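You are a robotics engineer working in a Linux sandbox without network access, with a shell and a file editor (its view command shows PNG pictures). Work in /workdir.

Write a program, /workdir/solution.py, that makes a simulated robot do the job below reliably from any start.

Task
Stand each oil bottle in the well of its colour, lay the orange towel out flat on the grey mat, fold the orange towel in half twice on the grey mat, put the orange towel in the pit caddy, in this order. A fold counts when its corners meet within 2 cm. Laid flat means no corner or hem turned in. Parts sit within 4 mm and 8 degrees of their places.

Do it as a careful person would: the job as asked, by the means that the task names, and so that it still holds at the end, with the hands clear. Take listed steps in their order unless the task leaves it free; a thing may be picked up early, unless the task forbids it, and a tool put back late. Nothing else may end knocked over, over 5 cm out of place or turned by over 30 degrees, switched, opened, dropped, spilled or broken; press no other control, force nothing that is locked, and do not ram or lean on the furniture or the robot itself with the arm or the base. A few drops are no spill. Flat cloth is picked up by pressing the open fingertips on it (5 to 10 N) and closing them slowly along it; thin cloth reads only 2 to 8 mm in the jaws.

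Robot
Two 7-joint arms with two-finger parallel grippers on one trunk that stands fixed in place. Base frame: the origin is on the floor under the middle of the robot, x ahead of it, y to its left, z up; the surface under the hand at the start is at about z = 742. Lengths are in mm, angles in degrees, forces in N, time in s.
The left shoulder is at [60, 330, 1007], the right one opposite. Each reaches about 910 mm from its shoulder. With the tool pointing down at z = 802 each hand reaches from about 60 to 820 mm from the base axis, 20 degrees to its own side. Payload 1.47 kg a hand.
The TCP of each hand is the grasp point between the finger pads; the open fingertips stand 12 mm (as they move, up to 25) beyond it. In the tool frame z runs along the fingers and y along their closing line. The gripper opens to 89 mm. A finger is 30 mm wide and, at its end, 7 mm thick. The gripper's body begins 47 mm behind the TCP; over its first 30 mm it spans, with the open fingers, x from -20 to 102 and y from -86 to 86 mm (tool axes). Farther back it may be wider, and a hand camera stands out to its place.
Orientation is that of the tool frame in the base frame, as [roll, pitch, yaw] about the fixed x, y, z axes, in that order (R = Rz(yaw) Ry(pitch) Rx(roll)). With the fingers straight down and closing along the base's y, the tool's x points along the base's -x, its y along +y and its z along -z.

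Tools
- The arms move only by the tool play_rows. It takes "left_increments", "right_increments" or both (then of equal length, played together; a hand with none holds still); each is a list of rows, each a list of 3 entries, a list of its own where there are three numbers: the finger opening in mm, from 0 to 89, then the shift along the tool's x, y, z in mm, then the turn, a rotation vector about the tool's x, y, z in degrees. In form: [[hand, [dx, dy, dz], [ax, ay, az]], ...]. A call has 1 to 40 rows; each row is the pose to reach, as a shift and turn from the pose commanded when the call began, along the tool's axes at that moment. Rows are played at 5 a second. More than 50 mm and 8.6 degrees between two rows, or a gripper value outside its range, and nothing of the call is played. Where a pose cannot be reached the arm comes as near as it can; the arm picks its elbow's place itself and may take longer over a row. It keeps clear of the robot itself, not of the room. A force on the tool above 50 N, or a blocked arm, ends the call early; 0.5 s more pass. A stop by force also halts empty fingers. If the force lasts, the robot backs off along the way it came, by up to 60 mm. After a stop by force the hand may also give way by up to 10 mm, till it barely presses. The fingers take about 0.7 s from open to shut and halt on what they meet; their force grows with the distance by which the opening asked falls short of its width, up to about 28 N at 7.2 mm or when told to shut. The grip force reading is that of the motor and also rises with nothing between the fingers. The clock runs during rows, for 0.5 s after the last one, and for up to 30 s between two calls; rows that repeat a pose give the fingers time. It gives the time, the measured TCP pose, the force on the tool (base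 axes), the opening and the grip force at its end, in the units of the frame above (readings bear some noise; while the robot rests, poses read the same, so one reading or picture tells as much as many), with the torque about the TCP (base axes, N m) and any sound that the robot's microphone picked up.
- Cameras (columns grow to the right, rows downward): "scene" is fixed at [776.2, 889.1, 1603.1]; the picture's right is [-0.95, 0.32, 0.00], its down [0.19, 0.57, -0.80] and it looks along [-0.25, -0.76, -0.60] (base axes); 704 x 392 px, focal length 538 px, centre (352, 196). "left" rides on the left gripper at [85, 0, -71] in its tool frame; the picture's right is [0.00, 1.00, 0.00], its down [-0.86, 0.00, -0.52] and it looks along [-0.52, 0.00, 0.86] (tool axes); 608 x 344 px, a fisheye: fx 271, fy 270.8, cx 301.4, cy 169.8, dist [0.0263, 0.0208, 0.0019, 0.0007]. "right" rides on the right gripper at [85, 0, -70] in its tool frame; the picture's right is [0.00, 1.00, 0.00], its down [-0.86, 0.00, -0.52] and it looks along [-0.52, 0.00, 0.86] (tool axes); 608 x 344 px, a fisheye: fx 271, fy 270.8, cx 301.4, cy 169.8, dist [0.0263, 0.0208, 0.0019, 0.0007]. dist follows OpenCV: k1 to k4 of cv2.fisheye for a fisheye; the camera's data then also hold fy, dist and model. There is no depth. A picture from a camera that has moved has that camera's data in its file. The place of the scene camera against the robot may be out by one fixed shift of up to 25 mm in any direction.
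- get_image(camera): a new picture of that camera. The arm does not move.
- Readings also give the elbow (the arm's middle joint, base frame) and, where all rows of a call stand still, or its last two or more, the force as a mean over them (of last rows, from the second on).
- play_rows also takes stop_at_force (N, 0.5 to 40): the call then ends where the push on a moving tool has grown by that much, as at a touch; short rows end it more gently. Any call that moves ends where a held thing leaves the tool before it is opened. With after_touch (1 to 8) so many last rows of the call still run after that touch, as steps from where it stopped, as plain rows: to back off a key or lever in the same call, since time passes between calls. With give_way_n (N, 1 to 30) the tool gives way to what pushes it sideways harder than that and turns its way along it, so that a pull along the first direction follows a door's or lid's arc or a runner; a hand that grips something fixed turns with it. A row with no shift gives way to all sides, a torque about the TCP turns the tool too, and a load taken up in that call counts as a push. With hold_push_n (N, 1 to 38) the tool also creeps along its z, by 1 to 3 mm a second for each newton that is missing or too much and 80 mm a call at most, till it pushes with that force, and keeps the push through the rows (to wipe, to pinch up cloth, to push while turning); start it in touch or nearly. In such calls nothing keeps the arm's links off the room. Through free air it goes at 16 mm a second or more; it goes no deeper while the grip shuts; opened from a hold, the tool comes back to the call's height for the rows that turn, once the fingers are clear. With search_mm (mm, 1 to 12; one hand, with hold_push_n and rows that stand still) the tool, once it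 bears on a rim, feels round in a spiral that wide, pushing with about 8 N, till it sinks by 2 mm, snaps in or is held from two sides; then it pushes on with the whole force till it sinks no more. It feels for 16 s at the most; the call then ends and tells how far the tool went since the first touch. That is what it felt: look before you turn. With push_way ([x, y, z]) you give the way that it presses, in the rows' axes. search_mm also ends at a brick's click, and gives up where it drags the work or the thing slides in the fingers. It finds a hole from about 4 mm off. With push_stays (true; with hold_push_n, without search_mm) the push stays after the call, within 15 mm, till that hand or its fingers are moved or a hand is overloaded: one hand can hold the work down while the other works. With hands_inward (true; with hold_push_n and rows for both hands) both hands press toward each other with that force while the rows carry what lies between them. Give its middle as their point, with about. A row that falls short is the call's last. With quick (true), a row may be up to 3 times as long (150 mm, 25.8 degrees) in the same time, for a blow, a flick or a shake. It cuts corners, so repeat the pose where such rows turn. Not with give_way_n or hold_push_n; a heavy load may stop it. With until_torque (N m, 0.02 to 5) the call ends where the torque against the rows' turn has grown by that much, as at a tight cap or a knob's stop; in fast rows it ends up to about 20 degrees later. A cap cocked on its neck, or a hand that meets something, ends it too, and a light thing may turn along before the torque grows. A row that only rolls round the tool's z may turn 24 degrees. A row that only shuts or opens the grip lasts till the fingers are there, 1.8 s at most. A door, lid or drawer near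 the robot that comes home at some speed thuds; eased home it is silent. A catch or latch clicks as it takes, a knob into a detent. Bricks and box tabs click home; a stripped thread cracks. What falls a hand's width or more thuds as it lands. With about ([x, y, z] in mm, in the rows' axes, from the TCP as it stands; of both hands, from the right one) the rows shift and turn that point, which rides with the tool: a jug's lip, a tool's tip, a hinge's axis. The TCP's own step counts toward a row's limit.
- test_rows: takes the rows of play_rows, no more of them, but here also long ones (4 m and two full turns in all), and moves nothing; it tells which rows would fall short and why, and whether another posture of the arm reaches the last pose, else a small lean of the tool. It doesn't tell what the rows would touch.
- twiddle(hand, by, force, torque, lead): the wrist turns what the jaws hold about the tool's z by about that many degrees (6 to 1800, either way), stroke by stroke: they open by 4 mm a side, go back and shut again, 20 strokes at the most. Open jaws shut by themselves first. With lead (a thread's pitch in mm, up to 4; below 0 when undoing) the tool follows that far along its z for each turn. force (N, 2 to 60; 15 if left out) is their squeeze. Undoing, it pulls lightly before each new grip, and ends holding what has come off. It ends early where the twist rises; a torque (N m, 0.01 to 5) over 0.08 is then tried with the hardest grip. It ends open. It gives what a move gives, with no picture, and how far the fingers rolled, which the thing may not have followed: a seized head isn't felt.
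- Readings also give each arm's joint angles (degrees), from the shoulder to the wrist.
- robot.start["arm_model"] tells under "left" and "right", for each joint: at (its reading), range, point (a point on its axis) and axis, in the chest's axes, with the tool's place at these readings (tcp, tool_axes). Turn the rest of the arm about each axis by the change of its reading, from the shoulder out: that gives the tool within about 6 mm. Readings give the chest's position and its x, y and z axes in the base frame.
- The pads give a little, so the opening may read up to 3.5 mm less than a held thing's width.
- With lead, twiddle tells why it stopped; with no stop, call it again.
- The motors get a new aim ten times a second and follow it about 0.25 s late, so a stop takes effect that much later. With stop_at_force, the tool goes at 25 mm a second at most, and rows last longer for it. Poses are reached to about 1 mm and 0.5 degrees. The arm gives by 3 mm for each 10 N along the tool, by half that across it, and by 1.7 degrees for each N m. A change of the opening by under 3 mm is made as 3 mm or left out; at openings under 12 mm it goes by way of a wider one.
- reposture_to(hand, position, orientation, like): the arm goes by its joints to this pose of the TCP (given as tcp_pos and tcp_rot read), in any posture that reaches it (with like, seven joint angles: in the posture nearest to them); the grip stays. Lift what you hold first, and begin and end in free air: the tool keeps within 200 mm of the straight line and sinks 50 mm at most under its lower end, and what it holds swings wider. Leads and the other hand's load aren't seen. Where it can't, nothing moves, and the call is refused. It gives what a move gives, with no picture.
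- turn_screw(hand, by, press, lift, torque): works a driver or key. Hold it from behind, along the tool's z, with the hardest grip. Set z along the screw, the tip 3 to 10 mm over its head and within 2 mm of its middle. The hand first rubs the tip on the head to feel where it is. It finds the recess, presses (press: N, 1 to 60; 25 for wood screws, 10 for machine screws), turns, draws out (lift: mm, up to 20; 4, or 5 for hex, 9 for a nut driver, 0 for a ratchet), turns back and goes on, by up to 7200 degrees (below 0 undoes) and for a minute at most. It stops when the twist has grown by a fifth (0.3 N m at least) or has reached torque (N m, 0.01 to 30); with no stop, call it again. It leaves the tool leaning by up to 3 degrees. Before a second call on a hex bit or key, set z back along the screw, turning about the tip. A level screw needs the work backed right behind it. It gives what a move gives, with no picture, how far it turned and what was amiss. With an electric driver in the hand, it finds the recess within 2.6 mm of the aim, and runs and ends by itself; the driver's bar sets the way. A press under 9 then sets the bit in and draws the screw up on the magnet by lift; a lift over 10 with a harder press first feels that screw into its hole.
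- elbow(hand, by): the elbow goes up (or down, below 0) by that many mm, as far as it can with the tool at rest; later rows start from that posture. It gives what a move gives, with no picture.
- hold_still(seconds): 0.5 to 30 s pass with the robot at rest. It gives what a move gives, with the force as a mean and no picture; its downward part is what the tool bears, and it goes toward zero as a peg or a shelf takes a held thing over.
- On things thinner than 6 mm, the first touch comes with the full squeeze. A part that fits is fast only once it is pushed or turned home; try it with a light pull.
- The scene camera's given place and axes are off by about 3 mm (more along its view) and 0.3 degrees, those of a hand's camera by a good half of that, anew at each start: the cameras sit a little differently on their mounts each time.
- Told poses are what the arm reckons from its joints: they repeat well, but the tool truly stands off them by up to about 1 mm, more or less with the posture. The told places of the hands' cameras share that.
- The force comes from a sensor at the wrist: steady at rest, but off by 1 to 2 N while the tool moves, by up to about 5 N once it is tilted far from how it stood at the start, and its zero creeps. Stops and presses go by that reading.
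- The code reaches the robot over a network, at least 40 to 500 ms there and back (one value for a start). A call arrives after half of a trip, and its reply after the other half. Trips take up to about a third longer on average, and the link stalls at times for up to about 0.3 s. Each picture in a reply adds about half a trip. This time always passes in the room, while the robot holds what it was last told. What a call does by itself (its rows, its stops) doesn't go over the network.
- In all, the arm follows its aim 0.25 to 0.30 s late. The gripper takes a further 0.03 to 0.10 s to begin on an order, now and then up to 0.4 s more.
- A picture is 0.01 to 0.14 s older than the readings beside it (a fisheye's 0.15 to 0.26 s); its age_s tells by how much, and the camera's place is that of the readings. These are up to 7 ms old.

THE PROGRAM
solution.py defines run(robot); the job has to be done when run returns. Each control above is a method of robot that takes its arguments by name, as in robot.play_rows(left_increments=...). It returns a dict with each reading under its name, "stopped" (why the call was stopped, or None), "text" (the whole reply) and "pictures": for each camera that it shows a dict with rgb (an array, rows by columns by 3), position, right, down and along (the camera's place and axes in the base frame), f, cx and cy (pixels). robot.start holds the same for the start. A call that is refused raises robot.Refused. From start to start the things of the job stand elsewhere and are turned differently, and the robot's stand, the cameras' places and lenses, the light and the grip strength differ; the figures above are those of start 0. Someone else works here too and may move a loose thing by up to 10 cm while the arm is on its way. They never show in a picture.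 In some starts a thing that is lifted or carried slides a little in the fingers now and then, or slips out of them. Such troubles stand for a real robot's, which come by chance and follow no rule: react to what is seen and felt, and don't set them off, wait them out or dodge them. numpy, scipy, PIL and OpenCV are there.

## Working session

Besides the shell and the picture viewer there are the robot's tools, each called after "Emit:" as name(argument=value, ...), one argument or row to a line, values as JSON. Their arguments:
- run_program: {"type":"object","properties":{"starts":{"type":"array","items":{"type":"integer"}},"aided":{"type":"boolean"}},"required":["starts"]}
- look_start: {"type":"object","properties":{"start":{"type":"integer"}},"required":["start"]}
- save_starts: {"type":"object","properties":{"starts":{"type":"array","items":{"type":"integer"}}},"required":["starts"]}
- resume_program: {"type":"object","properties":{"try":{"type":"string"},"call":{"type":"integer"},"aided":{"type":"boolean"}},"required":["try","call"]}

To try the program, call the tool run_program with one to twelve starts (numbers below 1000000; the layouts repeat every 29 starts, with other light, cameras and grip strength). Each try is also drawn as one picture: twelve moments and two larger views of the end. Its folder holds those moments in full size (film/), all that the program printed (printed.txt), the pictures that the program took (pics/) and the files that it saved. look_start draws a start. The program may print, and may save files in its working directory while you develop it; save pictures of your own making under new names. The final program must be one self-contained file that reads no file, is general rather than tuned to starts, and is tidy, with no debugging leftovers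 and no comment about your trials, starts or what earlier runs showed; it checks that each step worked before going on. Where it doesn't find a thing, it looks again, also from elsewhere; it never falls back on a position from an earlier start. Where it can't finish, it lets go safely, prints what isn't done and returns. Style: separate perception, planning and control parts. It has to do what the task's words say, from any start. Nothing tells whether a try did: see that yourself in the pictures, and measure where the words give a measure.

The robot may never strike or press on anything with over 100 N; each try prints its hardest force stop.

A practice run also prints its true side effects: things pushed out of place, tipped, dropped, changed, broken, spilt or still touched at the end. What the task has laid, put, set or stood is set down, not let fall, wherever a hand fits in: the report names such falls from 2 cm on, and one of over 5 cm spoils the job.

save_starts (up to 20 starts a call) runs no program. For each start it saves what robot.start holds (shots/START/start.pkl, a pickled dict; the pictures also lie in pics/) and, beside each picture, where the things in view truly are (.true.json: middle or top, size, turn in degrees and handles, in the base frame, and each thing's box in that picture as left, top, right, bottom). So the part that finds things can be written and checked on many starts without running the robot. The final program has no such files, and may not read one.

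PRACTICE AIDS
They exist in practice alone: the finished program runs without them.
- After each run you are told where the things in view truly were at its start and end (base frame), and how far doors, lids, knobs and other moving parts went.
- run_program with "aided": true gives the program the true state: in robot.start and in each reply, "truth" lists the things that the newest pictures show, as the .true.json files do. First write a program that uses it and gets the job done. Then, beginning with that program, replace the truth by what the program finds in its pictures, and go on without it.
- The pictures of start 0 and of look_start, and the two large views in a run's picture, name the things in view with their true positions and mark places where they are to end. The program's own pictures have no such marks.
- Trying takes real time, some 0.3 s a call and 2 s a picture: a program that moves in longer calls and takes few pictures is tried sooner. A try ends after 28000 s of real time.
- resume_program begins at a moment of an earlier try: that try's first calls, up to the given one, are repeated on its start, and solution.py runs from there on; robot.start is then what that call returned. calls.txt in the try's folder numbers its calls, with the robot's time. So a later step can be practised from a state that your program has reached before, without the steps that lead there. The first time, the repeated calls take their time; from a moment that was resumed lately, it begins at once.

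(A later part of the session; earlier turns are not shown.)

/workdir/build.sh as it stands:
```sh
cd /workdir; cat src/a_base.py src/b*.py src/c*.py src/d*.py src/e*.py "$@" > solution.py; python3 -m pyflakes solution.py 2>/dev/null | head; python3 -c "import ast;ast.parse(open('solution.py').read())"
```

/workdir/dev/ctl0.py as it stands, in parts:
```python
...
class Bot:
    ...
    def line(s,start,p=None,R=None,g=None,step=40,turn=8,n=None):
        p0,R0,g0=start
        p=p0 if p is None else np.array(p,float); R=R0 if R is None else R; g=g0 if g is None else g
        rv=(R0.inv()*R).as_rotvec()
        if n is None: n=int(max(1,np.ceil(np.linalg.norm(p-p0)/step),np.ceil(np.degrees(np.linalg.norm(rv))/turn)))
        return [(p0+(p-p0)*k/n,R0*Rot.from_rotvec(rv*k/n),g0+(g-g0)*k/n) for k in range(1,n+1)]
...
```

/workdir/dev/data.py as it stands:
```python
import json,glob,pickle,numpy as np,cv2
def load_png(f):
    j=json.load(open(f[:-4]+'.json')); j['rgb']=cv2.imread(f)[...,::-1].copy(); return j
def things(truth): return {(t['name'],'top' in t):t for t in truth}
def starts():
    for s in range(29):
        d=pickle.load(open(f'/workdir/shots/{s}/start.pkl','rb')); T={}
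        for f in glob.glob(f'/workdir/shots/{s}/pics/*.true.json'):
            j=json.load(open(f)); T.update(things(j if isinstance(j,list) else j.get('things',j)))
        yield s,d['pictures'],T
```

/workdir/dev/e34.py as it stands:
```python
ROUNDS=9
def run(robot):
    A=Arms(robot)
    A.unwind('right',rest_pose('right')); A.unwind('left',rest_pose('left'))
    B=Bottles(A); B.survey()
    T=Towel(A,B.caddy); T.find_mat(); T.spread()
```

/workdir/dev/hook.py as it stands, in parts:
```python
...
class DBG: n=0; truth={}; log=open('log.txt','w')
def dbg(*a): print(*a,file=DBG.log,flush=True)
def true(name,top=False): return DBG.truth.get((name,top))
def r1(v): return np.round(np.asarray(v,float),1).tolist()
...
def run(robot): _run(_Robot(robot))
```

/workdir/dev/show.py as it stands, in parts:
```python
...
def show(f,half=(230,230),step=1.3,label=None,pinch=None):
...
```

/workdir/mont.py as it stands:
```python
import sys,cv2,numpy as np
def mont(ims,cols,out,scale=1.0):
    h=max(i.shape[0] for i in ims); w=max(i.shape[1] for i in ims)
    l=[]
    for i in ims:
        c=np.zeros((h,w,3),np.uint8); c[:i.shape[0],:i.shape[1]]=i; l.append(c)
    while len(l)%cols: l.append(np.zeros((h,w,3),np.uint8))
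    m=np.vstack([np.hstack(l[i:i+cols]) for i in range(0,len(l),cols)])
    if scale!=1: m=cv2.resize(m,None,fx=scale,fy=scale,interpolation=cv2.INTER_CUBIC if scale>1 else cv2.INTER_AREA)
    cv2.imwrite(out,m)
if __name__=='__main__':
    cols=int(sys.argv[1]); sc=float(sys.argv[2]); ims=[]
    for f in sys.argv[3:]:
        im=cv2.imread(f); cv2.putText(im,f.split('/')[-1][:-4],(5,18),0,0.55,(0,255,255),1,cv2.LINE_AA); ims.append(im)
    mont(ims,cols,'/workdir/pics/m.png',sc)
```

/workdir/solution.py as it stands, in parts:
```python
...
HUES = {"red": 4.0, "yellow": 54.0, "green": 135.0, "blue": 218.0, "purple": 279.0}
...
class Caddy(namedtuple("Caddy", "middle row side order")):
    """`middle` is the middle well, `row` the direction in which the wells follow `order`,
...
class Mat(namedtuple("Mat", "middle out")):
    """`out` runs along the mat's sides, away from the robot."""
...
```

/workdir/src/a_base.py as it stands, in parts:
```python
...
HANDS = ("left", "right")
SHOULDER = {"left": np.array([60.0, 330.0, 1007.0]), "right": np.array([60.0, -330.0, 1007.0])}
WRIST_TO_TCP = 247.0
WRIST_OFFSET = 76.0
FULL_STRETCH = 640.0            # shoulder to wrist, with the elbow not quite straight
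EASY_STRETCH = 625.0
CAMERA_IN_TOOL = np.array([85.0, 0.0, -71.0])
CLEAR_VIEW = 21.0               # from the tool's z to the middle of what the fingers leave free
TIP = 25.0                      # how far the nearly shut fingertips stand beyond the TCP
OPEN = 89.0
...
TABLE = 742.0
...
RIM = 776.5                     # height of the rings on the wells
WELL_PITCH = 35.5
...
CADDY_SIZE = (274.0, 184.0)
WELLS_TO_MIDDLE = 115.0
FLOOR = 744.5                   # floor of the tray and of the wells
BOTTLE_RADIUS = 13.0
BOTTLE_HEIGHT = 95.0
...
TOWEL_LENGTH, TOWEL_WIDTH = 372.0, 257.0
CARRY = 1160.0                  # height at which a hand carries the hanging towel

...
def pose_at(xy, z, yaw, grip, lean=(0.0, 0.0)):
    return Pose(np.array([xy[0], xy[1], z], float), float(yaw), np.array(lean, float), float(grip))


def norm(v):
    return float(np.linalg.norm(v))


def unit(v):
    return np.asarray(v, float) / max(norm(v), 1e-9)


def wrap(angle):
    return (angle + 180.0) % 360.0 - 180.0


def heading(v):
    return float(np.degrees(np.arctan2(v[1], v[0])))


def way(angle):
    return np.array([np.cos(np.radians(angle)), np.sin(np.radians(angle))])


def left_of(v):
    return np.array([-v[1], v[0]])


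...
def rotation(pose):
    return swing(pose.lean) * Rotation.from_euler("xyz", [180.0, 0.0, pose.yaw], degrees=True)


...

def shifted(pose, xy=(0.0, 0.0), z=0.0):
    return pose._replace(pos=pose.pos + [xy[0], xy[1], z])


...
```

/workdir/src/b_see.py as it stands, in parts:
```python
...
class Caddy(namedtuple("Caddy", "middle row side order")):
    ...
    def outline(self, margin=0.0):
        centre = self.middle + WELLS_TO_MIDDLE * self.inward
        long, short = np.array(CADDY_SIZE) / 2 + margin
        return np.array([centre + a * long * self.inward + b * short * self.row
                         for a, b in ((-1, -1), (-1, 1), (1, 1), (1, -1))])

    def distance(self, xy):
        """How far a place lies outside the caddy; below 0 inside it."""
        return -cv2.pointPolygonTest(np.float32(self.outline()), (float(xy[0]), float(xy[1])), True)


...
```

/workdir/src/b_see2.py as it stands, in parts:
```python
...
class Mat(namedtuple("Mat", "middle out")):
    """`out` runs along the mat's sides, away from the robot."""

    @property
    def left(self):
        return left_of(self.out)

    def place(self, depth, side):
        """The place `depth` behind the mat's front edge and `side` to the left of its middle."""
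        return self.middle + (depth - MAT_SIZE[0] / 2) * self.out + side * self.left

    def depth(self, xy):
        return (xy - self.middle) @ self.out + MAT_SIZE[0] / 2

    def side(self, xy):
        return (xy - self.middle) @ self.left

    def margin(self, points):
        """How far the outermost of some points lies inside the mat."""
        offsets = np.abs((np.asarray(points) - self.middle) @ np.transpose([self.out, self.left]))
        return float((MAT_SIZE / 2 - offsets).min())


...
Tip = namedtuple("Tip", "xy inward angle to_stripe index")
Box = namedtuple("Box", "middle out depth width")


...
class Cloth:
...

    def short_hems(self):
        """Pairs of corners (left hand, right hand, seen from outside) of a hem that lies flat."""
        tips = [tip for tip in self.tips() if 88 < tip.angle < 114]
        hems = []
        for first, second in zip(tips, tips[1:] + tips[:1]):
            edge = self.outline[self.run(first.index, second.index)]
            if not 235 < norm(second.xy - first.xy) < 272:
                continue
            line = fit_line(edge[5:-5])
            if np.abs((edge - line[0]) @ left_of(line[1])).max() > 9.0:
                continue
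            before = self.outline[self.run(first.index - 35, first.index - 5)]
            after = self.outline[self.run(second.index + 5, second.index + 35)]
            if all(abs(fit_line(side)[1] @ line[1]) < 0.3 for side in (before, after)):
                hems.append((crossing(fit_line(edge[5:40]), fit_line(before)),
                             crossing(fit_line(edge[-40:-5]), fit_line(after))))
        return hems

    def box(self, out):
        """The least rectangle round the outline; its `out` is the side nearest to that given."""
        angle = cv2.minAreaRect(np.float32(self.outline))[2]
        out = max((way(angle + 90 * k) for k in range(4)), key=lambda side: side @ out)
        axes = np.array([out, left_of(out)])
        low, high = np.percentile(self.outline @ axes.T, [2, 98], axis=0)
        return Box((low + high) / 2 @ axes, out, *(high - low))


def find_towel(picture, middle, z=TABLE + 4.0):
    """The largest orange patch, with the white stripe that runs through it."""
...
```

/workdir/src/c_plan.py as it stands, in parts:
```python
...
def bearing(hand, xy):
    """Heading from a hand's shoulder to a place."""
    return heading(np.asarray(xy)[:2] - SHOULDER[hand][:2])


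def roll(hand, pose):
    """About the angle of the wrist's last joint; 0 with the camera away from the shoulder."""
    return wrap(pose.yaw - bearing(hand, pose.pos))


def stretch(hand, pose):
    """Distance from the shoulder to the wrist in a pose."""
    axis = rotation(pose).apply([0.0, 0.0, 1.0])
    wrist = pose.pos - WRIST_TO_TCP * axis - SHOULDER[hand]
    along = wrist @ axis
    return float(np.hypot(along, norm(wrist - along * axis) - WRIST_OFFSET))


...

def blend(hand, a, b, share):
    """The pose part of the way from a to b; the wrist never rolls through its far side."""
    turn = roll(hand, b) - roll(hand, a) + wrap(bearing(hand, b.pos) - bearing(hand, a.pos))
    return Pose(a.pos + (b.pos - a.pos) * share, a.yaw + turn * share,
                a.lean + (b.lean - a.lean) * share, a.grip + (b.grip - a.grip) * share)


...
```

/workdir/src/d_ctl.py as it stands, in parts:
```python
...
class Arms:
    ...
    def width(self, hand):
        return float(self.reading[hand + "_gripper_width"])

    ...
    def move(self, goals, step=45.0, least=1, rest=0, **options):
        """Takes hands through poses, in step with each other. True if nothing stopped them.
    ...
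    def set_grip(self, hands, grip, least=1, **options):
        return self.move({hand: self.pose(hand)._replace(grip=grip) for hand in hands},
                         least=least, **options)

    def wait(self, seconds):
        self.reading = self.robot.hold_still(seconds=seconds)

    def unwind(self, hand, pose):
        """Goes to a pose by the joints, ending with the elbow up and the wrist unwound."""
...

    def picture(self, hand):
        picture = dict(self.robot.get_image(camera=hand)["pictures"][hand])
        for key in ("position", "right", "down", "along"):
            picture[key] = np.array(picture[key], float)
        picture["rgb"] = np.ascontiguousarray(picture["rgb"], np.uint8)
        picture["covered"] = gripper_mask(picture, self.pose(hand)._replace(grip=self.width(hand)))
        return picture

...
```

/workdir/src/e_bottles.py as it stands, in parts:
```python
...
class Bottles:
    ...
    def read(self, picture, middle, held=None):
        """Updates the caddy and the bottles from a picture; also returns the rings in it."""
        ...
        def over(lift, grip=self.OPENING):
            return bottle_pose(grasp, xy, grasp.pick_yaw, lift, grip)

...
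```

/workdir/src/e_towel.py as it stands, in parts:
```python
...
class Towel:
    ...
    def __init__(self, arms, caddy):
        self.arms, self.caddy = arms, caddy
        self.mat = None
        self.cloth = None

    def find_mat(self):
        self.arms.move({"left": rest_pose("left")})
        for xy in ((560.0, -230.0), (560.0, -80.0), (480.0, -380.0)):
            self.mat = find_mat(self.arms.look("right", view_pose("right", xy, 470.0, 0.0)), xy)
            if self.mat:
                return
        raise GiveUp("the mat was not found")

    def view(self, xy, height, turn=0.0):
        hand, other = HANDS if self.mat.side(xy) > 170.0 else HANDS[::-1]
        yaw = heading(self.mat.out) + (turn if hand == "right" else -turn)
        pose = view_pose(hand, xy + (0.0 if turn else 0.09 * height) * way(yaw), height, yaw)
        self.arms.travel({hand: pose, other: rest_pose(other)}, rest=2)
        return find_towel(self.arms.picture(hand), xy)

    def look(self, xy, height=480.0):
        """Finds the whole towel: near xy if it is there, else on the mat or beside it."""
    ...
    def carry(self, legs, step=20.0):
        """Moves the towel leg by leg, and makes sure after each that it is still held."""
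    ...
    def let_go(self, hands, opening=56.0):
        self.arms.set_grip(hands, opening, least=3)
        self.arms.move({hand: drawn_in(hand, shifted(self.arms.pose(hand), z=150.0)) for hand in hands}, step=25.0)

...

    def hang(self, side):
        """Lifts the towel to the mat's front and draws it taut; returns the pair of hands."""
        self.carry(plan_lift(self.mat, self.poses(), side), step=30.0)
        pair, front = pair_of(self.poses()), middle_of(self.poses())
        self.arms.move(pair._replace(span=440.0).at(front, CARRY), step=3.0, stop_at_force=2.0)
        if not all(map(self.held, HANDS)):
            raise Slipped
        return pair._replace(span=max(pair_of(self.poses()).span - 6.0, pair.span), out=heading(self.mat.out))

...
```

```bash
cd /workdir; python3 - <<'E'
import re
a=open('src/a_base.py').read()
a=a.replace('''CAMERA_IN_TOOL =''','''ELBOW_ROOM = 300.0              # a wrist nearer to its shoulder drives the elbow back
CAMERA_IN_TOOL =''')
a=a.replace("CARRY = 1160.0                  # height at which a hand carries the hanging towel","CARRY = 1135.0                  # height of fingertips that carry the hanging towel")
a=a.replace('''def shifted(''','''def fingertip(pose):
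    return pose.pos + rotation(pose).apply([0.0, 0.0, TIP])


def by_fingertip(pose):
    """The pose that has its fingertips where the given one has its TCP."""
    return pose._replace(pos=2 * pose.pos - fingertip(pose))


def shifted(''')
open('src/a_base.py','w').write(a)

c=open('src/c_plan.py').read()
i,j=c.index('def stretch('),c.index('def blend(')
c=c[:i]+'''def wrist_of(hand, pose):
    """The way from the shoulder to the wrist, and the tool's z."""
    axis = rotation(pose).apply([0.0, 0.0, 1.0])
    return pose.pos - WRIST_TO_TCP * axis - SHOULDER[hand], axis


def stretch(hand, pose):
    """How far the arm has to reach for a pose."""
    wrist, axis = wrist_of(hand, pose)
    return float(np.hypot(wrist @ axis, norm(np.cross(wrist, axis)) - WRIST_OFFSET))


def strain(hand, pose):
    """By how much the wrist is too far from the shoulder or too near to it."""
    return max(stretch(hand, pose) - EASY_STRETCH, ELBOW_ROOM - norm(wrist_of(hand, pose)[0][:2]), 0.0)


def easiest(hand, poses):
    """The first of some poses that doesn't strain the arm, or else the one that does so least."""
    strained = []
    for pose in poses:
        if not strain(hand, pose):
            return pose
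        strained.append(pose)
    return min(strained, key=lambda pose: strain(hand, pose))


def within_reach(hand, pose):
    """Brings the fingertips to a pose's place, swung out or in just as far as the arm needs."""
    outward = way(bearing(hand, pose.pos))
    return easiest(hand, (by_fingertip(pose._replace(lean=pose.lean + extra * outward))
                          for extra in sorted(range(-36, 61, 3), key=abs)))


def drawn_in(hand, pose, limit=FULL_STRETCH):
    """The pose, moved toward the shoulder just as far as the arm needs."""
    inward = -way(bearing(hand, pose.pos))
    while stretch(hand, pose) > limit:
        pose = shifted(pose, 3.0 * inward)
    return pose


def view_pose(hand, xy, height, yaw=None):
    """Puts the hand's camera over a place on the table, or as nearly over it as it gets."""
    outward = bearing(hand, xy)
    yaw = outward if yaw is None else yaw

    def tilted(extra):
        pose = pose_at(xy, TABLE, yaw, OPEN, CLEAR_VIEW * way(yaw) + extra * way(outward))
        ray = rotation(pose).apply([*way(CLEAR_VIEW) @ [[0.0, 0.0, 1.0], [-1.0, 0.0, 0.0]]])
        return pose._replace(pos=pose.pos + ray * height / ray[2] - rotation(pose).apply(CAMERA_IN_TOOL))

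    return drawn_in(hand, easiest(hand, map(tilted, sorted(range(-20, 50, 2), key=abs))), EASY_STRETCH)


def rest_pose(hand):
    return pose_at((520.0, 400.0) if hand == "left" else (400.0, -450.0), 1080.0, 0.0, OPEN)


'''+c[j:]
open('src/c_plan.py','w').write(c)

b=open('src/b_see2.py').read()
i,j=b.index('    def short_hems('),b.index('    def box(')
b=b[:i]+'''    def edge(self, first, second):
        """Describes the outline between two tips, taken the shorter way round."""
        points = self.outline[min(self.run(first.index, second.index),
                                  self.run(second.index, first.index), key=len)]
        along, length = unit(second.xy - first.xy), norm(second.xy - first.xy)
        bulge = np.abs((points - first.xy) @ left_of(along)).max()
        gaps = np.linalg.norm(self.stripe[:, None] - points[::3], axis=2).min(1, initial=99.0)
        if not (gaps < 8.0).any():
            return Edge(length, bulge, None, None)
        end = np.median(self.stripe[gaps < 8.0], axis=0)
        near = self.stripe[np.linalg.norm(self.stripe - end, axis=1) < 70.0]
        slant = np.degrees(np.arcsin(min(abs(unit(near.mean(0) - end) @ along), 1.0)))
        return Edge(length, bulge, (end - first.xy) @ along - length / 2, slant)

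    def is_flat(self):
        """Whether the outline has the towel's full size and four square corners."""
        box = self.box(way(0.0))
        tips = np.array([tip.xy for tip in self.tips() if tip.angle < 120.0] or [self.middle])
        gaps = np.linalg.norm(tips[:, None] - box.corners, axis=2).min(0)
        return (self.spread > 0.965 and gaps.max() < 24.0 and max(box.depth, box.width) > TOWEL_LENGTH - 4.0
                and min(box.depth, box.width) > TOWEL_WIDTH - 7.0)

'''+b[j:]
b=b.replace('''Box = namedtuple("Box", "middle out depth width")
''','''Edge = namedtuple("Edge", "length bulge stripe_off stripe_slant")
Edge.__doc__ = """A piece of the outline: how far it strays from its chord, how far from its middle
the stripe runs into it, and by how many degrees the stripe is out of square there."""


class Box(namedtuple("Box", "middle out depth width")):
    def place(self, depth, side):
        """The place so far behind the middle and to the left of it."""
        return self.middle + depth * self.out + side * left_of(self.out)

    @property
    def corners(self):
        return np.array([self.place(a * self.depth / 2, b * self.width / 2)
                         for a, b in ((-1, 1), (-1, -1), (1, -1), (1, 1))])
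''')
open('src/b_see2.py','w').write(b)
E
cat > src/c_plan2.py <<'E'


# ---------------------------------------------------------------------------- clearances

Room = namedtuple("Room", "caddy mat")


def balls(hand, pose):
    """Centres and radii of balls that cover a hand, its wrist and its forearm."""
    finger = pose.grip / 2 + 2.0
    shape = np.array([[0, -finger, 5, 16], [0, finger, 5, 16], [0, -finger - 6, -28, 20],
                      [0, finger + 6, -28, 20], [0, -62, -66, 25], [0, 62, -66, 25],
                      [0, 0, -72, 32], [45, 0, -72, 27], [82, 0, -72, 26], [0, 0, -135, 50],
                      [0, 0, -190, 50], [0, 0, -WRIST_TO_TCP, 60]], float)
    centres = pose.pos + rotation(pose).apply(shape[:, :3])
    back = [*-way(bearing(hand, centres[-1])), 0.35]
    forearm = centres[-1] + np.outer([76, 150, 225, 300], back)
    return np.vstack([centres, forearm]), np.append(shape[:, 3], [62.0] * 4)


def gap_between(poses):
    """The clearance between the two arms."""
    (a, a_radii), (b, b_radii) = (balls(hand, poses[hand]) for hand in HANDS)
    return float((np.linalg.norm(a[:, None] - b, axis=2) - a_radii[:, None] - b_radii).min())


def gap_to_room(caddy, hand, pose):
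    """The clearance from an arm to the caddy and its bottles, and from all but the fingers to the table."""
    centres, radii = balls(hand, pose)
    offsets = (centres[:, :2] - caddy.middle) @ np.transpose([caddy.inward, caddy.row])
    to_walls = np.abs(offsets - [WELLS_TO_MIDDLE, 0.0]) - np.array(CADDY_SIZE) / 2
    to_bottles = np.abs(offsets) - [BOTTLE_RADIUS, 2 * WELL_PITCH + BOTTLE_RADIUS]
    gaps = [np.linalg.norm(np.column_stack([level, centres[:, 2] - top]).clip(0), axis=1) - radii
            for level, top in ((to_walls, RIM + 4.0), (to_bottles, FLOOR + BOTTLE_HEIGHT))]
    return float(min(np.min(gaps), (centres[:, 2] - radii)[4:].min() - TABLE))


def least_gap(start, legs):
    """The least clearance between the arms on their way through poses."""
    poses, gaps = dict(start), []
    for leg in legs:
        gaps += [gap_between({h: blend(h, poses[h], leg.get(h, poses[h]), share) for h in HANDS})
                 for share in np.linspace(0.125, 1.0, 8)]
        poses.update(leg)
    return min(gaps)


def plan_travel(now, goals):
    """Legs that take the hands to their goals through free air without meeting each other."""
    ends = {**now, **goals}
    singly = [[{hand: goals[hand]} for hand in order if hand in goals] for order in (HANDS, HANDS[::-1])]
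    aside = [[{a: rest_pose(a)}, {b: ends[b]}] + ([{a: goals[a]}] if a in goals else [])
             for a, b in (HANDS, HANDS[::-1]) if b in goals]
    apart = [[{hand: rest_pose(hand) for hand in HANDS}, goals]]
    options = [[goals]] + singly + aside + apart
    wanted = min(40.0, gap_between(now) - 1.0, gap_between(ends) - 1.0 if len(goals) == 2 else 40.0)
    return max(options, key=lambda legs: min(least_gap(now, legs), wanted))


def awkwardness(room, hand, pose):
    """The cost of a pose; over 10 where the arm can't take it or would come near something.

    The farther the robot stands from the table, the less room its elbows have behind it.
    """
    too_near = max(225.0, -room.mat.depth(np.zeros(2)) - 60.0) - norm(wrist_of(hand, pose)[0][:2])
    return (norm(pose.lean) / 25.0 + (abs(roll(hand, pose)) / 150.0) ** 4
            + max(abs(roll(hand, pose)) - 145.0, 0.0) + max(too_near, 0.0) + max(too_near / 60.0 + 1.0, 0.0)
            + max(stretch(hand, pose) - FULL_STRETCH, 0.0)
            + 2.0 * max(12.0 - gap_to_room(room.caddy, hand, pose), 0.0))


# --------------------------------------------------------------------- spreading the towel

Pinch = namedtuple("Pinch", "pose slide")
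Pinch.__doc__ = "The open hand on the cloth, and the way that it slides while it shuts."


class Pair(namedtuple("Pair", "yaws span out slant")):
    """Two hands whose fingertips hold the towel `span` apart, across the heading `out`.

    `yaws` gives the yaw of each against that heading; they lean toward each other by `slant`.
    """

    def at(self, middle, z):
        left = left_of(way(self.out))
        return {hand: within_reach(hand, pose_at(middle + side * self.span / 2 * left, z,
                                                 self.out + self.yaws[hand], 0.0, -side * self.slant * left))
                for hand, side in zip(HANDS, (1.0, -1.0))}


def pair_of(poses, slant=0.0):
    across = (fingertip(poses["left"]) - fingertip(poses["right"]))[:2]
    out = heading(across) - 90.0
    return Pair({hand: wrap(pose.yaw - out) for hand, pose in poses.items()}, norm(across), out, slant)


def middle_of(poses):
    return np.mean([fingertip(pose)[:2] for pose in poses.values()], axis=0)


def pinch_at(hand, xy, yaw, opening, slide=(0.0, 0.0), pitch=0.0):
    """A pinch with both fingertips on the table: for reach, it may only tip about its closing line."""
    outward = np.sign(way(yaw) @ way(bearing(hand, xy)))
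    for extra in range(0, 31, 2):
        tilt = np.clip(pitch + outward * extra, -30.0, 30.0)
        pose = by_fingertip(pose_at(xy + np.clip(0.6 * tilt, -7.0, 7.0) * way(yaw), TABLE, yaw,
                                    opening, tilt * way(yaw)))
        if stretch(hand, pose) < EASY_STRETCH:
            break
    return Pinch(pose, np.array(slide, float))


def approach(pinches):
    """The poses from which the hands come down on the cloth."""
    return {hand: drawn_in(hand, shifted(pinch.pose, z=150.0)) for hand, pinch in pinches.items()}


def flat_side(room):
    """How far to the left of the mat's middle the flat towel can lie, clear of the caddy."""
    for side in range(70, -91, -5):
        hem = np.linspace(*(room.mat.place(depth, side + TOWEL_WIDTH / 2) for depth in (45.0, 420.0)), 20)
        if min(room.caddy.distance(xy) for xy in hem) > 30.0:
            break
    return float(side)


def plan_lift(mat, poses, slant):
    """Legs that lift the towel with both hands and bring it over the front of the mat."""
    middle, front = middle_of(poses), mat.place(110.0, 0.0)
    raised = {hand: drawn_in(hand, shifted(pose, z=170.0)._replace(grip=0.0)) for hand, pose in poses.items()}
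    square = pair_of(poses, slant)._replace(out=heading(mat.out))
    return [raised, square.at((middle + front) / 2, CARRY), square.at(front, CARRY)]


def can_lift(mat, pinches, slant):
    """Whether both hands can pinch, lift and lay without meeting or winding a wrist round."""
    poses = {hand: pinch.pose for hand, pinch in pinches.items()}
    if gap_between(poses) < 18.0:
        return False
    legs = [poses] + plan_lift(mat, poses, slant)
    legs.append(pair_of(legs[-1], slant).at(mat.place(300.0, -40.0), TABLE + 30.0))
    rolls = np.array([[roll(hand, leg[hand]) for hand in HANDS] for leg in legs])
    return (np.abs(rolls).max() < 148.0 and np.abs(np.diff(rolls, axis=0)).max() < 150.0
            and least_gap(approach(pinches), legs) > 18.0)


def straddles(room, hand, tip, inset):
    """Ways in which a hand can take a tip of the towel between its fingers, with their costs."""
    xy, opening = tip.xy + inset * tip.inward, 38.0 + inset
    for _ in range(12):
        if room.mat.depth(xy) - abs(left_of(tip.inward) @ room.mat.out) * opening / 2 < -12.0:
            xy, opening = xy + 3.0 * tip.inward, min(opening + 5.0, 86.0)
    moved = norm(xy - tip.xy) - inset
    options = [(abs(skew) / 50.0, pinch_at(hand, xy, heading(tip.inward) + turn + skew, opening, pitch=pitch))
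               for turn, skew, pitch in product((0.0, 180.0), (0.0, 30.0, -30.0), (0.0, 20.0, -20.0))]
    return [(cost + moved / 20.0 + awkwardness(room, hand, pinch.pose), pinch) for cost, pinch in options]


def hem_pinches(room, hand, tip, along):
    """Ways in which a hand can gather a square corner along one of its hems, with their costs."""
    inward = left_of(along) * np.sign(left_of(along) @ tip.inward)
    xy = tip.xy + 11.0 * inward + 19.0 * along
    if not (85.0 < tip.angle < 118.0 and 0.5 < along @ tip.inward < 0.87 and room.mat.depth(tip.xy) > -12.0):
        return []
    options = [pinch_at(hand, xy, heading(inward) + turn, 42.0, 16.0 * along, pitch)
               for turn, pitch in product((0.0, 180.0), (0.0, 13.0, -13.0, 24.0, -24.0))]
    return [(awkwardness(room, hand, pinch.pose), pinch) for pinch in options]


def doubt(tip):
    """True corners are mostly sharp, and the stripe runs far from them."""
    return max(tip.angle - 104.0, 0.0) / 14.0 + 2.0 * np.clip((60.0 - tip.to_stripe) / 30.0, 0.0, 1.0)


def promise(edge):
    """What holding an edge by its ends is worth: a short hem most, then any straight edge."""
    straight = np.clip((0.25 - edge.bulge / edge.length) / 0.15, 0.0, 1.0)
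    worth = (1.5 * straight * (edge.length < 395.0) - max(220.0 - edge.length, 0.0) / 30.0
             + min(edge.length, 300.0) / 200.0)
    if edge.stripe_off is not None and edge.length < 290.0:
        worth += 3.0 * (np.clip((75.0 - abs(edge.stripe_off)) / 35.0, 0.0, 1.0) * (0.5 + 0.5 * straight)
                        * np.clip((50.0 - edge.stripe_slant) / 20.0, 0.0, 1.0))
    return worth


def plan_tips(room, cloth, inset):
    """Pinches for both hands on the two most promising tips that they can take together."""
    tips, plans = cloth.tips(), []
    known = {(hand, tip.index): straddles(room, hand, tip, inset) for hand in HANDS for tip in tips}
    for left, right in permutations(tips, 2):
        across = left.xy - right.xy
        if norm(across) < 125.0 or unit(across) @ room.mat.left < -0.35:
            continue
        options = [[(cost + 0.8, pinch) for cost, pinch in known[hand, tip.index]]
                   + hem_pinches(room, hand, tip, along)
                   for hand, tip, along in (("left", left, -unit(across)), ("right", right, unit(across)))]
        base = doubt(left) + doubt(right) - promise(cloth.edge(left, right))
        base += 0.7 * (left_of(across) @ (left.inward + right.inward) > 0.0)
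        plans += [(base + 0.4 * (cost + more), {"left": a, "right": b})
                  for (cost, a), (more, b) in product(*options) if max(cost, more) < 6.0]
    for cost, plan in sorted(plans, key=lambda entry: entry[0])[:3000]:
        if can_lift(room.mat, plan, TRAIL_SLANT):
            dbg('tips',[(r1(t.xy),round(t.angle)) for t in tips],round(cost,1))
            return plan
    return None


def plan_tip(room, cloth, inset):
    """A pinch for one hand on the likeliest corner."""
    options = [(doubt(tip) + cost + (hand == "left"), {hand: pinch}) for tip in cloth.tips() for hand in HANDS
               for cost, pinch in straddles(room, hand, tip, inset)]
    options += [(6.0 + awkwardness(room, hand, pinch.pose), {hand: pinch}) for hand in HANDS
                for pinch in (pinch_at(hand, cloth.middle, yaw, 60.0) for yaw in range(0, 360, 45))]
    return min(options, key=lambda entry: entry[0])[1]


def plan_hem(room, cloth):
    """Pinches on the corners of a short hem that lies flat and faces the robot."""
    for left, right in permutations(cloth.tips(), 2):
        edge, across = cloth.edge(left, right), unit(left.xy - right.xy)
        if (edge.stripe_off is None or not 232.0 < edge.length < 272.0 or edge.bulge > 11.0
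                or abs(edge.stripe_off) > 9.0 or edge.stripe_slant > 9.0 or across @ room.mat.left < 0.2
                or left_of(across) @ left.inward > 0.0):
            continue
        options = hem_pinches(room, "left", left, -across), hem_pinches(room, "right", right, across)
        plans = [(cost + more, {"left": a, "right": b}) for (cost, a), (more, b) in product(*options)]
        for cost, plan in sorted(plans, key=lambda entry: entry[0]):
            if cost < 4.0 and can_lift(room.mat, plan, 0.0):
                return plan
    return None


def plan_trail(room, pair):
    """Legs that draw the hanging towel away from the robot, so that its free end trails.

    A wide hold is laid askew, which turns one of the short hems toward the robot.
    """
    mat, low, options = room.mat, TABLE + 25.0, []
    hang = min(TOWEL_LENGTH * TOWEL_WIDTH / (pair.span + 45.0), TOWEL_LENGTH) - 15.0
    skew = TRAIL_SKEW if pair.span > 285.0 else 0.0
    for less, depth, side in product((0.0, 30.0, 60.0), (310.0, 285.0, 260.0), range(30, -101, -15)):
        laying = pair._replace(span=min(pair.span, 370.0) - less * (skew > 0.0), out=heading(mat.out) + skew)
        poses = laying.at(mat.place(depth, side), low)
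        left, right = (fingertip(poses[hand])[:2] for hand in HANDS)
        faults = [-215.0 - mat.side(right), 55.0 - room.caddy.distance(left), norm(poses["left"].lean) - 42.0,
                  18.0 - gap_between(poses)]
        faults += [10.0 - gap_to_room(room.caddy, hand, pose._replace(grip=60.0)) for hand, pose in poses.items()]
        options.append((max(0.0, *faults), len(options), laying, depth, side))
        if not options[-1][0]:
            break
    fault, _, laying, depth, side = min(options)
    first, touch = 15.0 + laying.span / 2 * np.sin(np.radians(skew)), TABLE + hang
    travel = depth - first
    half = max(touch - 0.4 * travel, low + 0.45 * (touch - low))
    stops = [(first, CARRY), (first, touch + 10.0), (first + 0.55 * travel, half),
             (depth, max(half - 0.55 * travel, low + 10.0)), (depth, low + fault)]
    return [laying.at(mat.place(depth, side), z) for depth, z in stops]


def plan_draw(mat, hand, pose):
    """Legs in which one hand lifts the towel and draws it out along the front of the mat."""
    toward, middle = (-1.0, 10.0) if hand == "right" else (1.0, 50.0)
    stops = [(pose.pos[:2], max(pose.pos[2], TABLE + 200.0)), (mat.place(80.0, middle - 170.0 * toward), CARRY + 20.0),
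             (mat.place(100.0, middle + 160.0 * toward), TABLE + 95.0), (mat.place(100.0, middle + 170.0 * toward), TABLE + 25.0)]
    wrist = np.clip(roll(hand, pose), -120.0, 120.0)
    return [{hand: within_reach(hand, pose_at(xy, z, bearing(hand, xy) + wrist, 0.0))} for xy, z in stops]
E
sed -i 's/^CARRY = .*/&\nTRAIL_SLANT = 30.0\nTRAIL_SKEW = 25.0/' src/a_base.py
python3 - <<'E'
t=open('/workdir/src/e_towel.py').read()
t=t.replace('''        self.arms, self.caddy = arms, caddy
        self.mat = None
''','''        self.arms, self.caddy = arms, caddy
        self.mat = None
''').replace('''    def find_mat(self):''','''    @property
    def room(self):
        return Room(self.caddy, self.mat)

    def find_mat(self):''')
i=t.index('    def hang(')
t=t[:i]+'''    def hang(self, slant):
        """Lifts the towel to the mat's front and draws it taut; returns the pair of hands."""
        self.carry(plan_lift(self.mat, self.poses(), slant), step=30.0)
        pair, front = pair_of(self.poses(), slant), middle_of(self.poses())
        if pair.span < 395.0:
            self.arms.move(pair._replace(span=400.0).at(front, CARRY), step=3.0, stop_at_force=2.0)
        if not all(map(self.held, HANDS)):
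            raise Slipped
        return pair._replace(span=max(pair_of(self.poses()).span - 6.0, pair.span), out=heading(self.mat.out))

    def trail(self, pair):
        """Lays the hanging towel away from the robot, so that its free end comes to lie near."""
        legs = plan_trail(self.room, pair)
        self.carry(legs)
        self.let_go(HANDS)
        return (middle_of(legs[0]) + 2 * middle_of(legs[-1])) / 3

    def draw(self):
        """Lays down whatever one hand still holds, drawn out long."""
        holding = sorted(filter(self.held, HANDS), key=self.arms.width)[:1]
        free = [hand for hand in HANDS if hand not in holding]
        self.arms.set_grip(free, 56.0, least=3)
        self.arms.move({hand: drawn_in(hand, shifted(self.arms.pose(hand), z=60.0)) for hand in free})
        self.arms.travel({hand: rest_pose(hand) for hand in free})
        for hand in holding:
            with suppress(Slipped):
                self.carry(plan_draw(self.mat, hand, self.arms.pose(hand)), step=25.0)
            self.let_go([hand])
        return self.mat.place(110.0, 20.0)

    def lay(self, pair):
        """Lays the towel that hangs by a short hem toward the robot."""
        side = flat_side(self.room)
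        stops = ((380.0, 1110.0), (290.0, 1015.0), (100.0, 830.0), (20.0, 759.0), (0.0, 747.0))
        legs = [pair.at(self.mat.place(45.0 + depth, side), z) for depth, z in stops]
        self.carry(legs[:1], step=30.0)
        self.arms.wait(1.0)
        self.carry(legs[1:])
        self.let_go(HANDS, 44.0)
        return self.mat.place(230.0, side)

    def spread(self):
        xy, inset = self.mat.place(100.0, 400.0), 18.0
        for turn in range(ROUNDS):
            cloth = self.look(xy)
            print(f'[{DBG.n}] {cloth.spread:.2f}', end=' ')
            if cloth.is_flat():
                print('FLAT'); return
            hem = plan_hem(self.room, cloth)
            pinches = hem or plan_tips(self.room, cloth, inset) or plan_tip(self.room, cloth, inset)
            oc = np.array(true('orange towel')['own_corners'])[:, :2]
            for h, p in pinches.items():
                d = np.linalg.norm(oc - p.pose.pos[:2], axis=1); print(d.argmin() if d.min() < 50 else 'x', end='h' if norm(p.slide) else '')
            dbg('PINCH', {h: (r1(p.pose.pos), round(p.pose.yaw), r1(p.pose.lean)) for h, p in pinches.items()})
            if not self.pinch(pinches):
                print(' missed;', end=' ')
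                xy, inset = cloth.middle, min(inset + 8.0, 42.0)
                continue
            inset = 18.0; print('(%.0f,%.0f)' % tuple(self.arms.width(h) for h in HANDS), end='')
            try:
                pair = self.hang(0.0 if hem else TRAIL_SLANT) if len(pinches) == 2 else None
                print('H' if hem else '', pair and round(pair.span), end='; ')
                if pair is None or pair.span < 140.0:
                    xy = self.draw()
                elif hem and pair.span < 240.0:
                    xy = self.lay(pair)
                else:
                    xy = self.trail(pair)
            except Slipped:
                print('SLIP', end='; ')
                xy = self.draw()
        print(f'{self.look(xy).spread:.2f}', self.cloth.is_flat())
'''
t=t.replace('''        return find_towel(self.arms.picture(hand), xy)''','''        cloth = find_towel(self.arms.picture(hand), xy)
        self.arms.straighten(other)
        return cloth''')
open('/workdir/src/e_towel.py','w').write(t)
d=open('/workdir/src/d_ctl.py').read()
d=d.replace('''    def picture(self''','''    def straighten(self, hand):
        """Unwinds a resting arm whose upper joints have turned over."""
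        if abs(self.reading[hand + "_joint angles"][2]) > 90.0:
            self.unwind(hand, rest_pose(hand))

    def picture(self''')
open('/workdir/src/d_ctl.py','w').write(d)
E
cat dev/dry.py | head -40; sed -i 's/ROUNDS=9/ROUNDS=10/' dev/e34.py; sh build.sh dev/e34.py dev/hook.py
```

```text
import sys,glob,pickle,os,time; sys.path.insert(0,'/workdir'); os.chdir('/tmp')
from solution import *
d=pickle.load(open(sorted(glob.glob('/workdir/runs/028_start1/v_*'))[-1],'rb')); p=d['pic']
c=find_towel(p,p['position'][:2]); mat=Mat(np.array([465.,-255]),way(0)); cad=Caddy(np.array([603.,115]),way(14),-1,tuple(HUES))
t=time.time(); print(plan_tips(cad,mat,c,Hold(410,[np.array([470,-200]),np.array([470,-460])]),18),time.time()-t, plan_hem(cad,mat,c),flat_side(cad,mat))
t=time.time(); L=plan_trail(cad,mat,Pair({'left':0,'right':0},410,0)); print(L[-1],time.time()-t)
P=plan_tip(cad,mat,c,18); print(P, plan_draw(mat,*[(h,p.pose) for h,p in P.items()][0])[-1])
t=time.time(); print(len(plan_travel(L[-1],{h:rest_pose(h) for h in HANDS})),time.time()-t)
```

```bash
cd /workdir; cat dev/tab.py | head -20; cat > dev/room.py <<'E'
import sys,glob,json,pickle,os; sys.path.insert(0,'/workdir')
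from solution import *
def room(s):
    T={}
    for f in glob.glob(f'/workdir/shots/{s%29}/pics/*.true.json'):
        j=json.load(open(f))
        for t in (j if isinstance(j,list) else j.get('things',j.get('truth',[]))): T[t['name'],'top' in t]=t
    c=np.array(T['pit caddy',False]['middle'][:2],float); tr=np.array(T['pit caddy',True]['top'][:2],float)
    a=T['pit caddy',False]; ang=[v for k,v in a.items() if 'turn' in k][0]
    inw=max((way(ang+90*k) for k in range(4)),key=lambda v:v@(tr-c))
    return Room(Caddy(c-115*inw,-left_of(inw),1,tuple(HUES)),Mat(np.array(T['grey mat',True]['top'][:2],float),way(0)))
E
cat > dev/dry.py <<'E'
import sys,re,time; sys.path.insert(0,'/workdir/dev')
from show import *
from room import room
ims=[]
for a in sys.argv[2:]:
    s,ns=a.split(':'); R=room(int(s))
    for n in ns.split(','):
        f=glob.glob(f'/workdir/runs/{sys.argv[1]}_start{s}/v_{int(n):02d}_*')[0]; p=pickle.load(open(f,'rb'))['pic']
        c=find_towel(p,p['position'][:2]); t=time.time()
        hem=plan_hem(R,c); pl=hem or plan_tips(R,c,18.) or plan_tip(R,c,18.)
        ims.append(show(f,step=1.6,label=f"{s}:{n} {'FLAT' if c.is_flat() else ''} {'HEM' if hem else ''} {time.time()-t:.1f}s "+' '.join(f"{norm(q.pose.lean):.0f}{'h' if norm(q.slide) else ''}" for q in pl.values()),pinch={h:(q.pose.pos,q.pose.yaw,0) for h,q in pl.items()}))
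mont(ims,7,'/workdir/pics/m.png',1)
E
cd /tmp; python3 /workdir/dev/dry.py 033 6:4,5,6,7,8,9,10 7:4,7,8,9,10,11,12 8:4,5,6,7,8,11,12 13:4,7,9,11,12,13 14:4,8,9,10,12,13 19:11,13
```

```text
import sys; sys.path.insert(0,'dev')
from data import *
for s,p,T in starts():
    m=T.get(('grey mat',True)); c=T.get(('pit caddy',False)); tr=T.get(('pit caddy',True)); t=T.get(('orange towel',False))
    oc=np.array(t['own_corners']) if t else None
    print(s,'mat',m and m['top'][:2],m and m['yaw'],'caddy',c and c['centre'][:2],c and c['yaw'],'tray',tr and tr['top'][:2],'towel',t and t['centre'][:2],t and np.int32(oc[2:]).tolist(), t and round(np.linalg.norm(oc[2]-oc[3])))Traceback (most recent call last):
  File "/workdir/dev/dry.py", line 6, in <module>
    s,ns=a.split(':'); R=room(int(s))
                         ~~~~^^^^^^^^
  File "/workdir/dev/room.py", line 8, in room
    c=np.array(T['pit caddy',False]['middle'][:2],float); tr=np.array(T['pit caddy',True]['top'][:2],float)
               ~~~~~~~~~~~~~~~~~~~~^^^^^^^^^^
KeyError: 'middle'
```

View /workdir/pics/m.png

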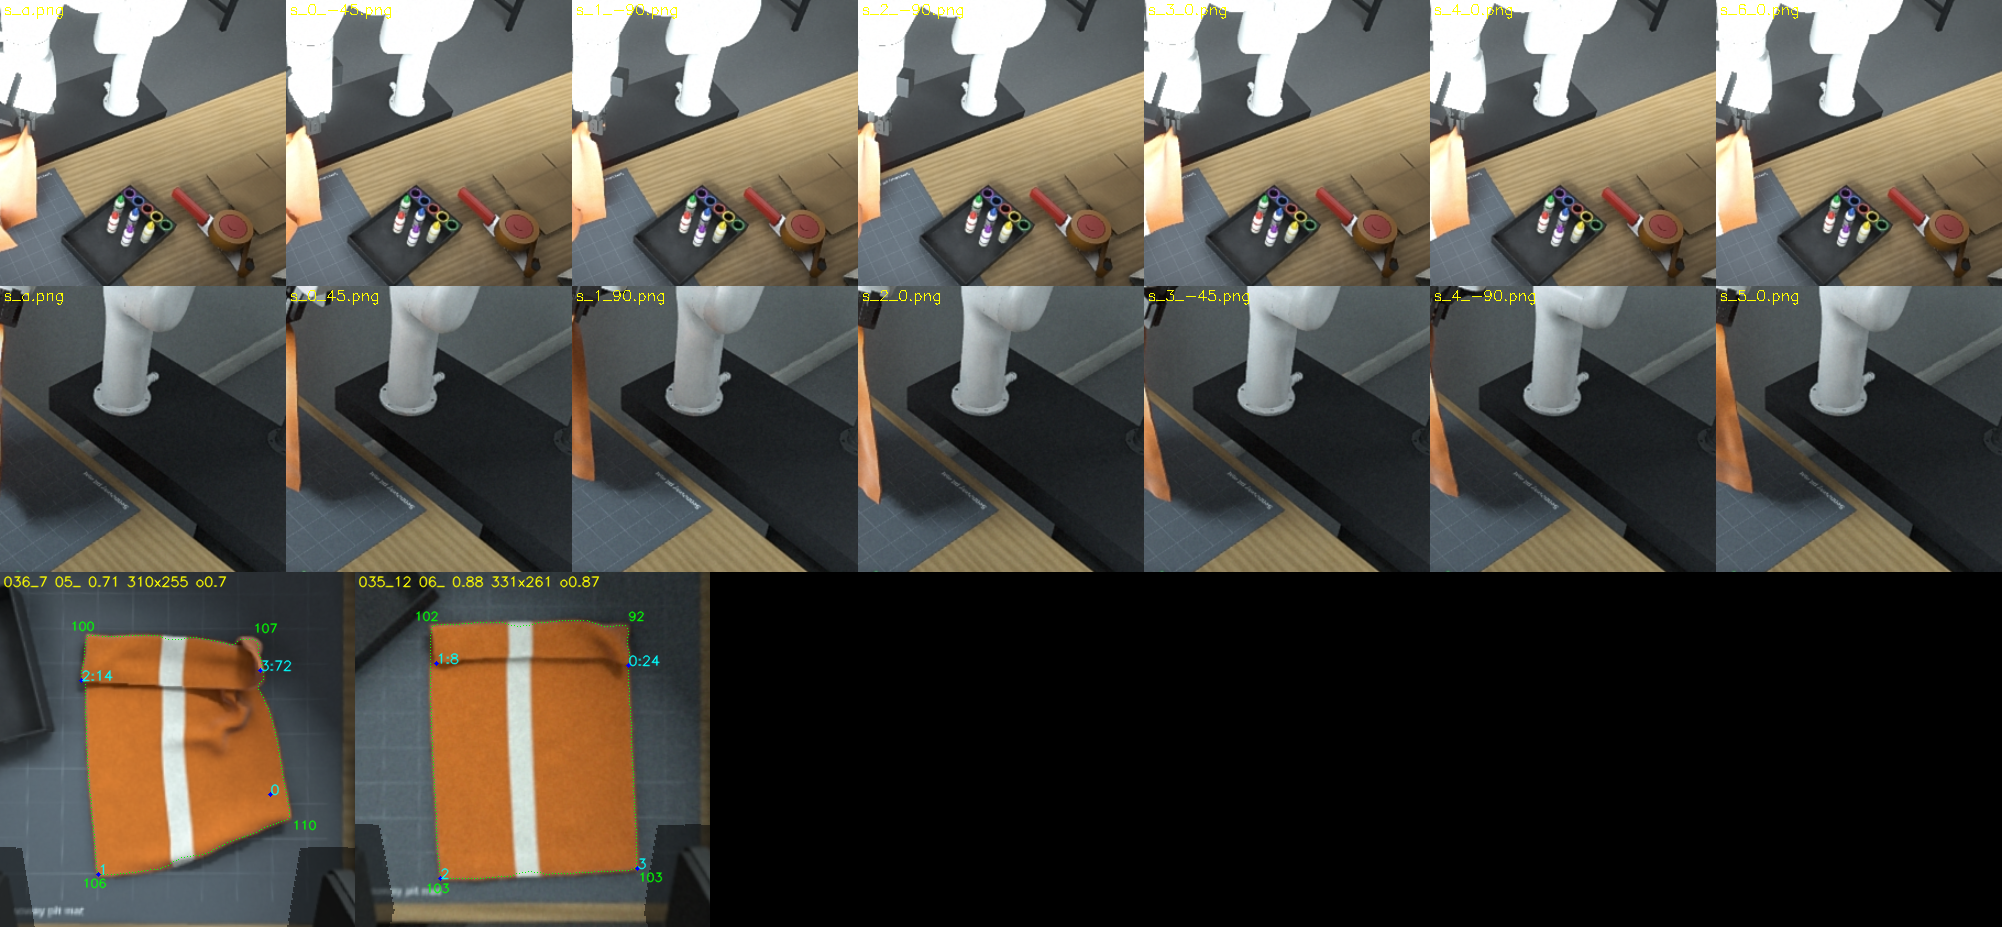

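```bash
cd /tmp; sed -i "s/\['middle'\]/['centre']/; s/ang=\[v for k,v in a.items() if 'turn' in k\]\[0\]/ang=a['yaw']/" /workdir/dev/room.py; python3 /workdir/dev/dry.py 033 6:4,5,6,7,8,9,10 7:4,7,8,9,10,11,12 8:4,5,6,7,8,11,12 13:4,7,9,11,12,13 14:4,8,9,10,12,13 19:11,13 && echo ok
```

```text
ok
```

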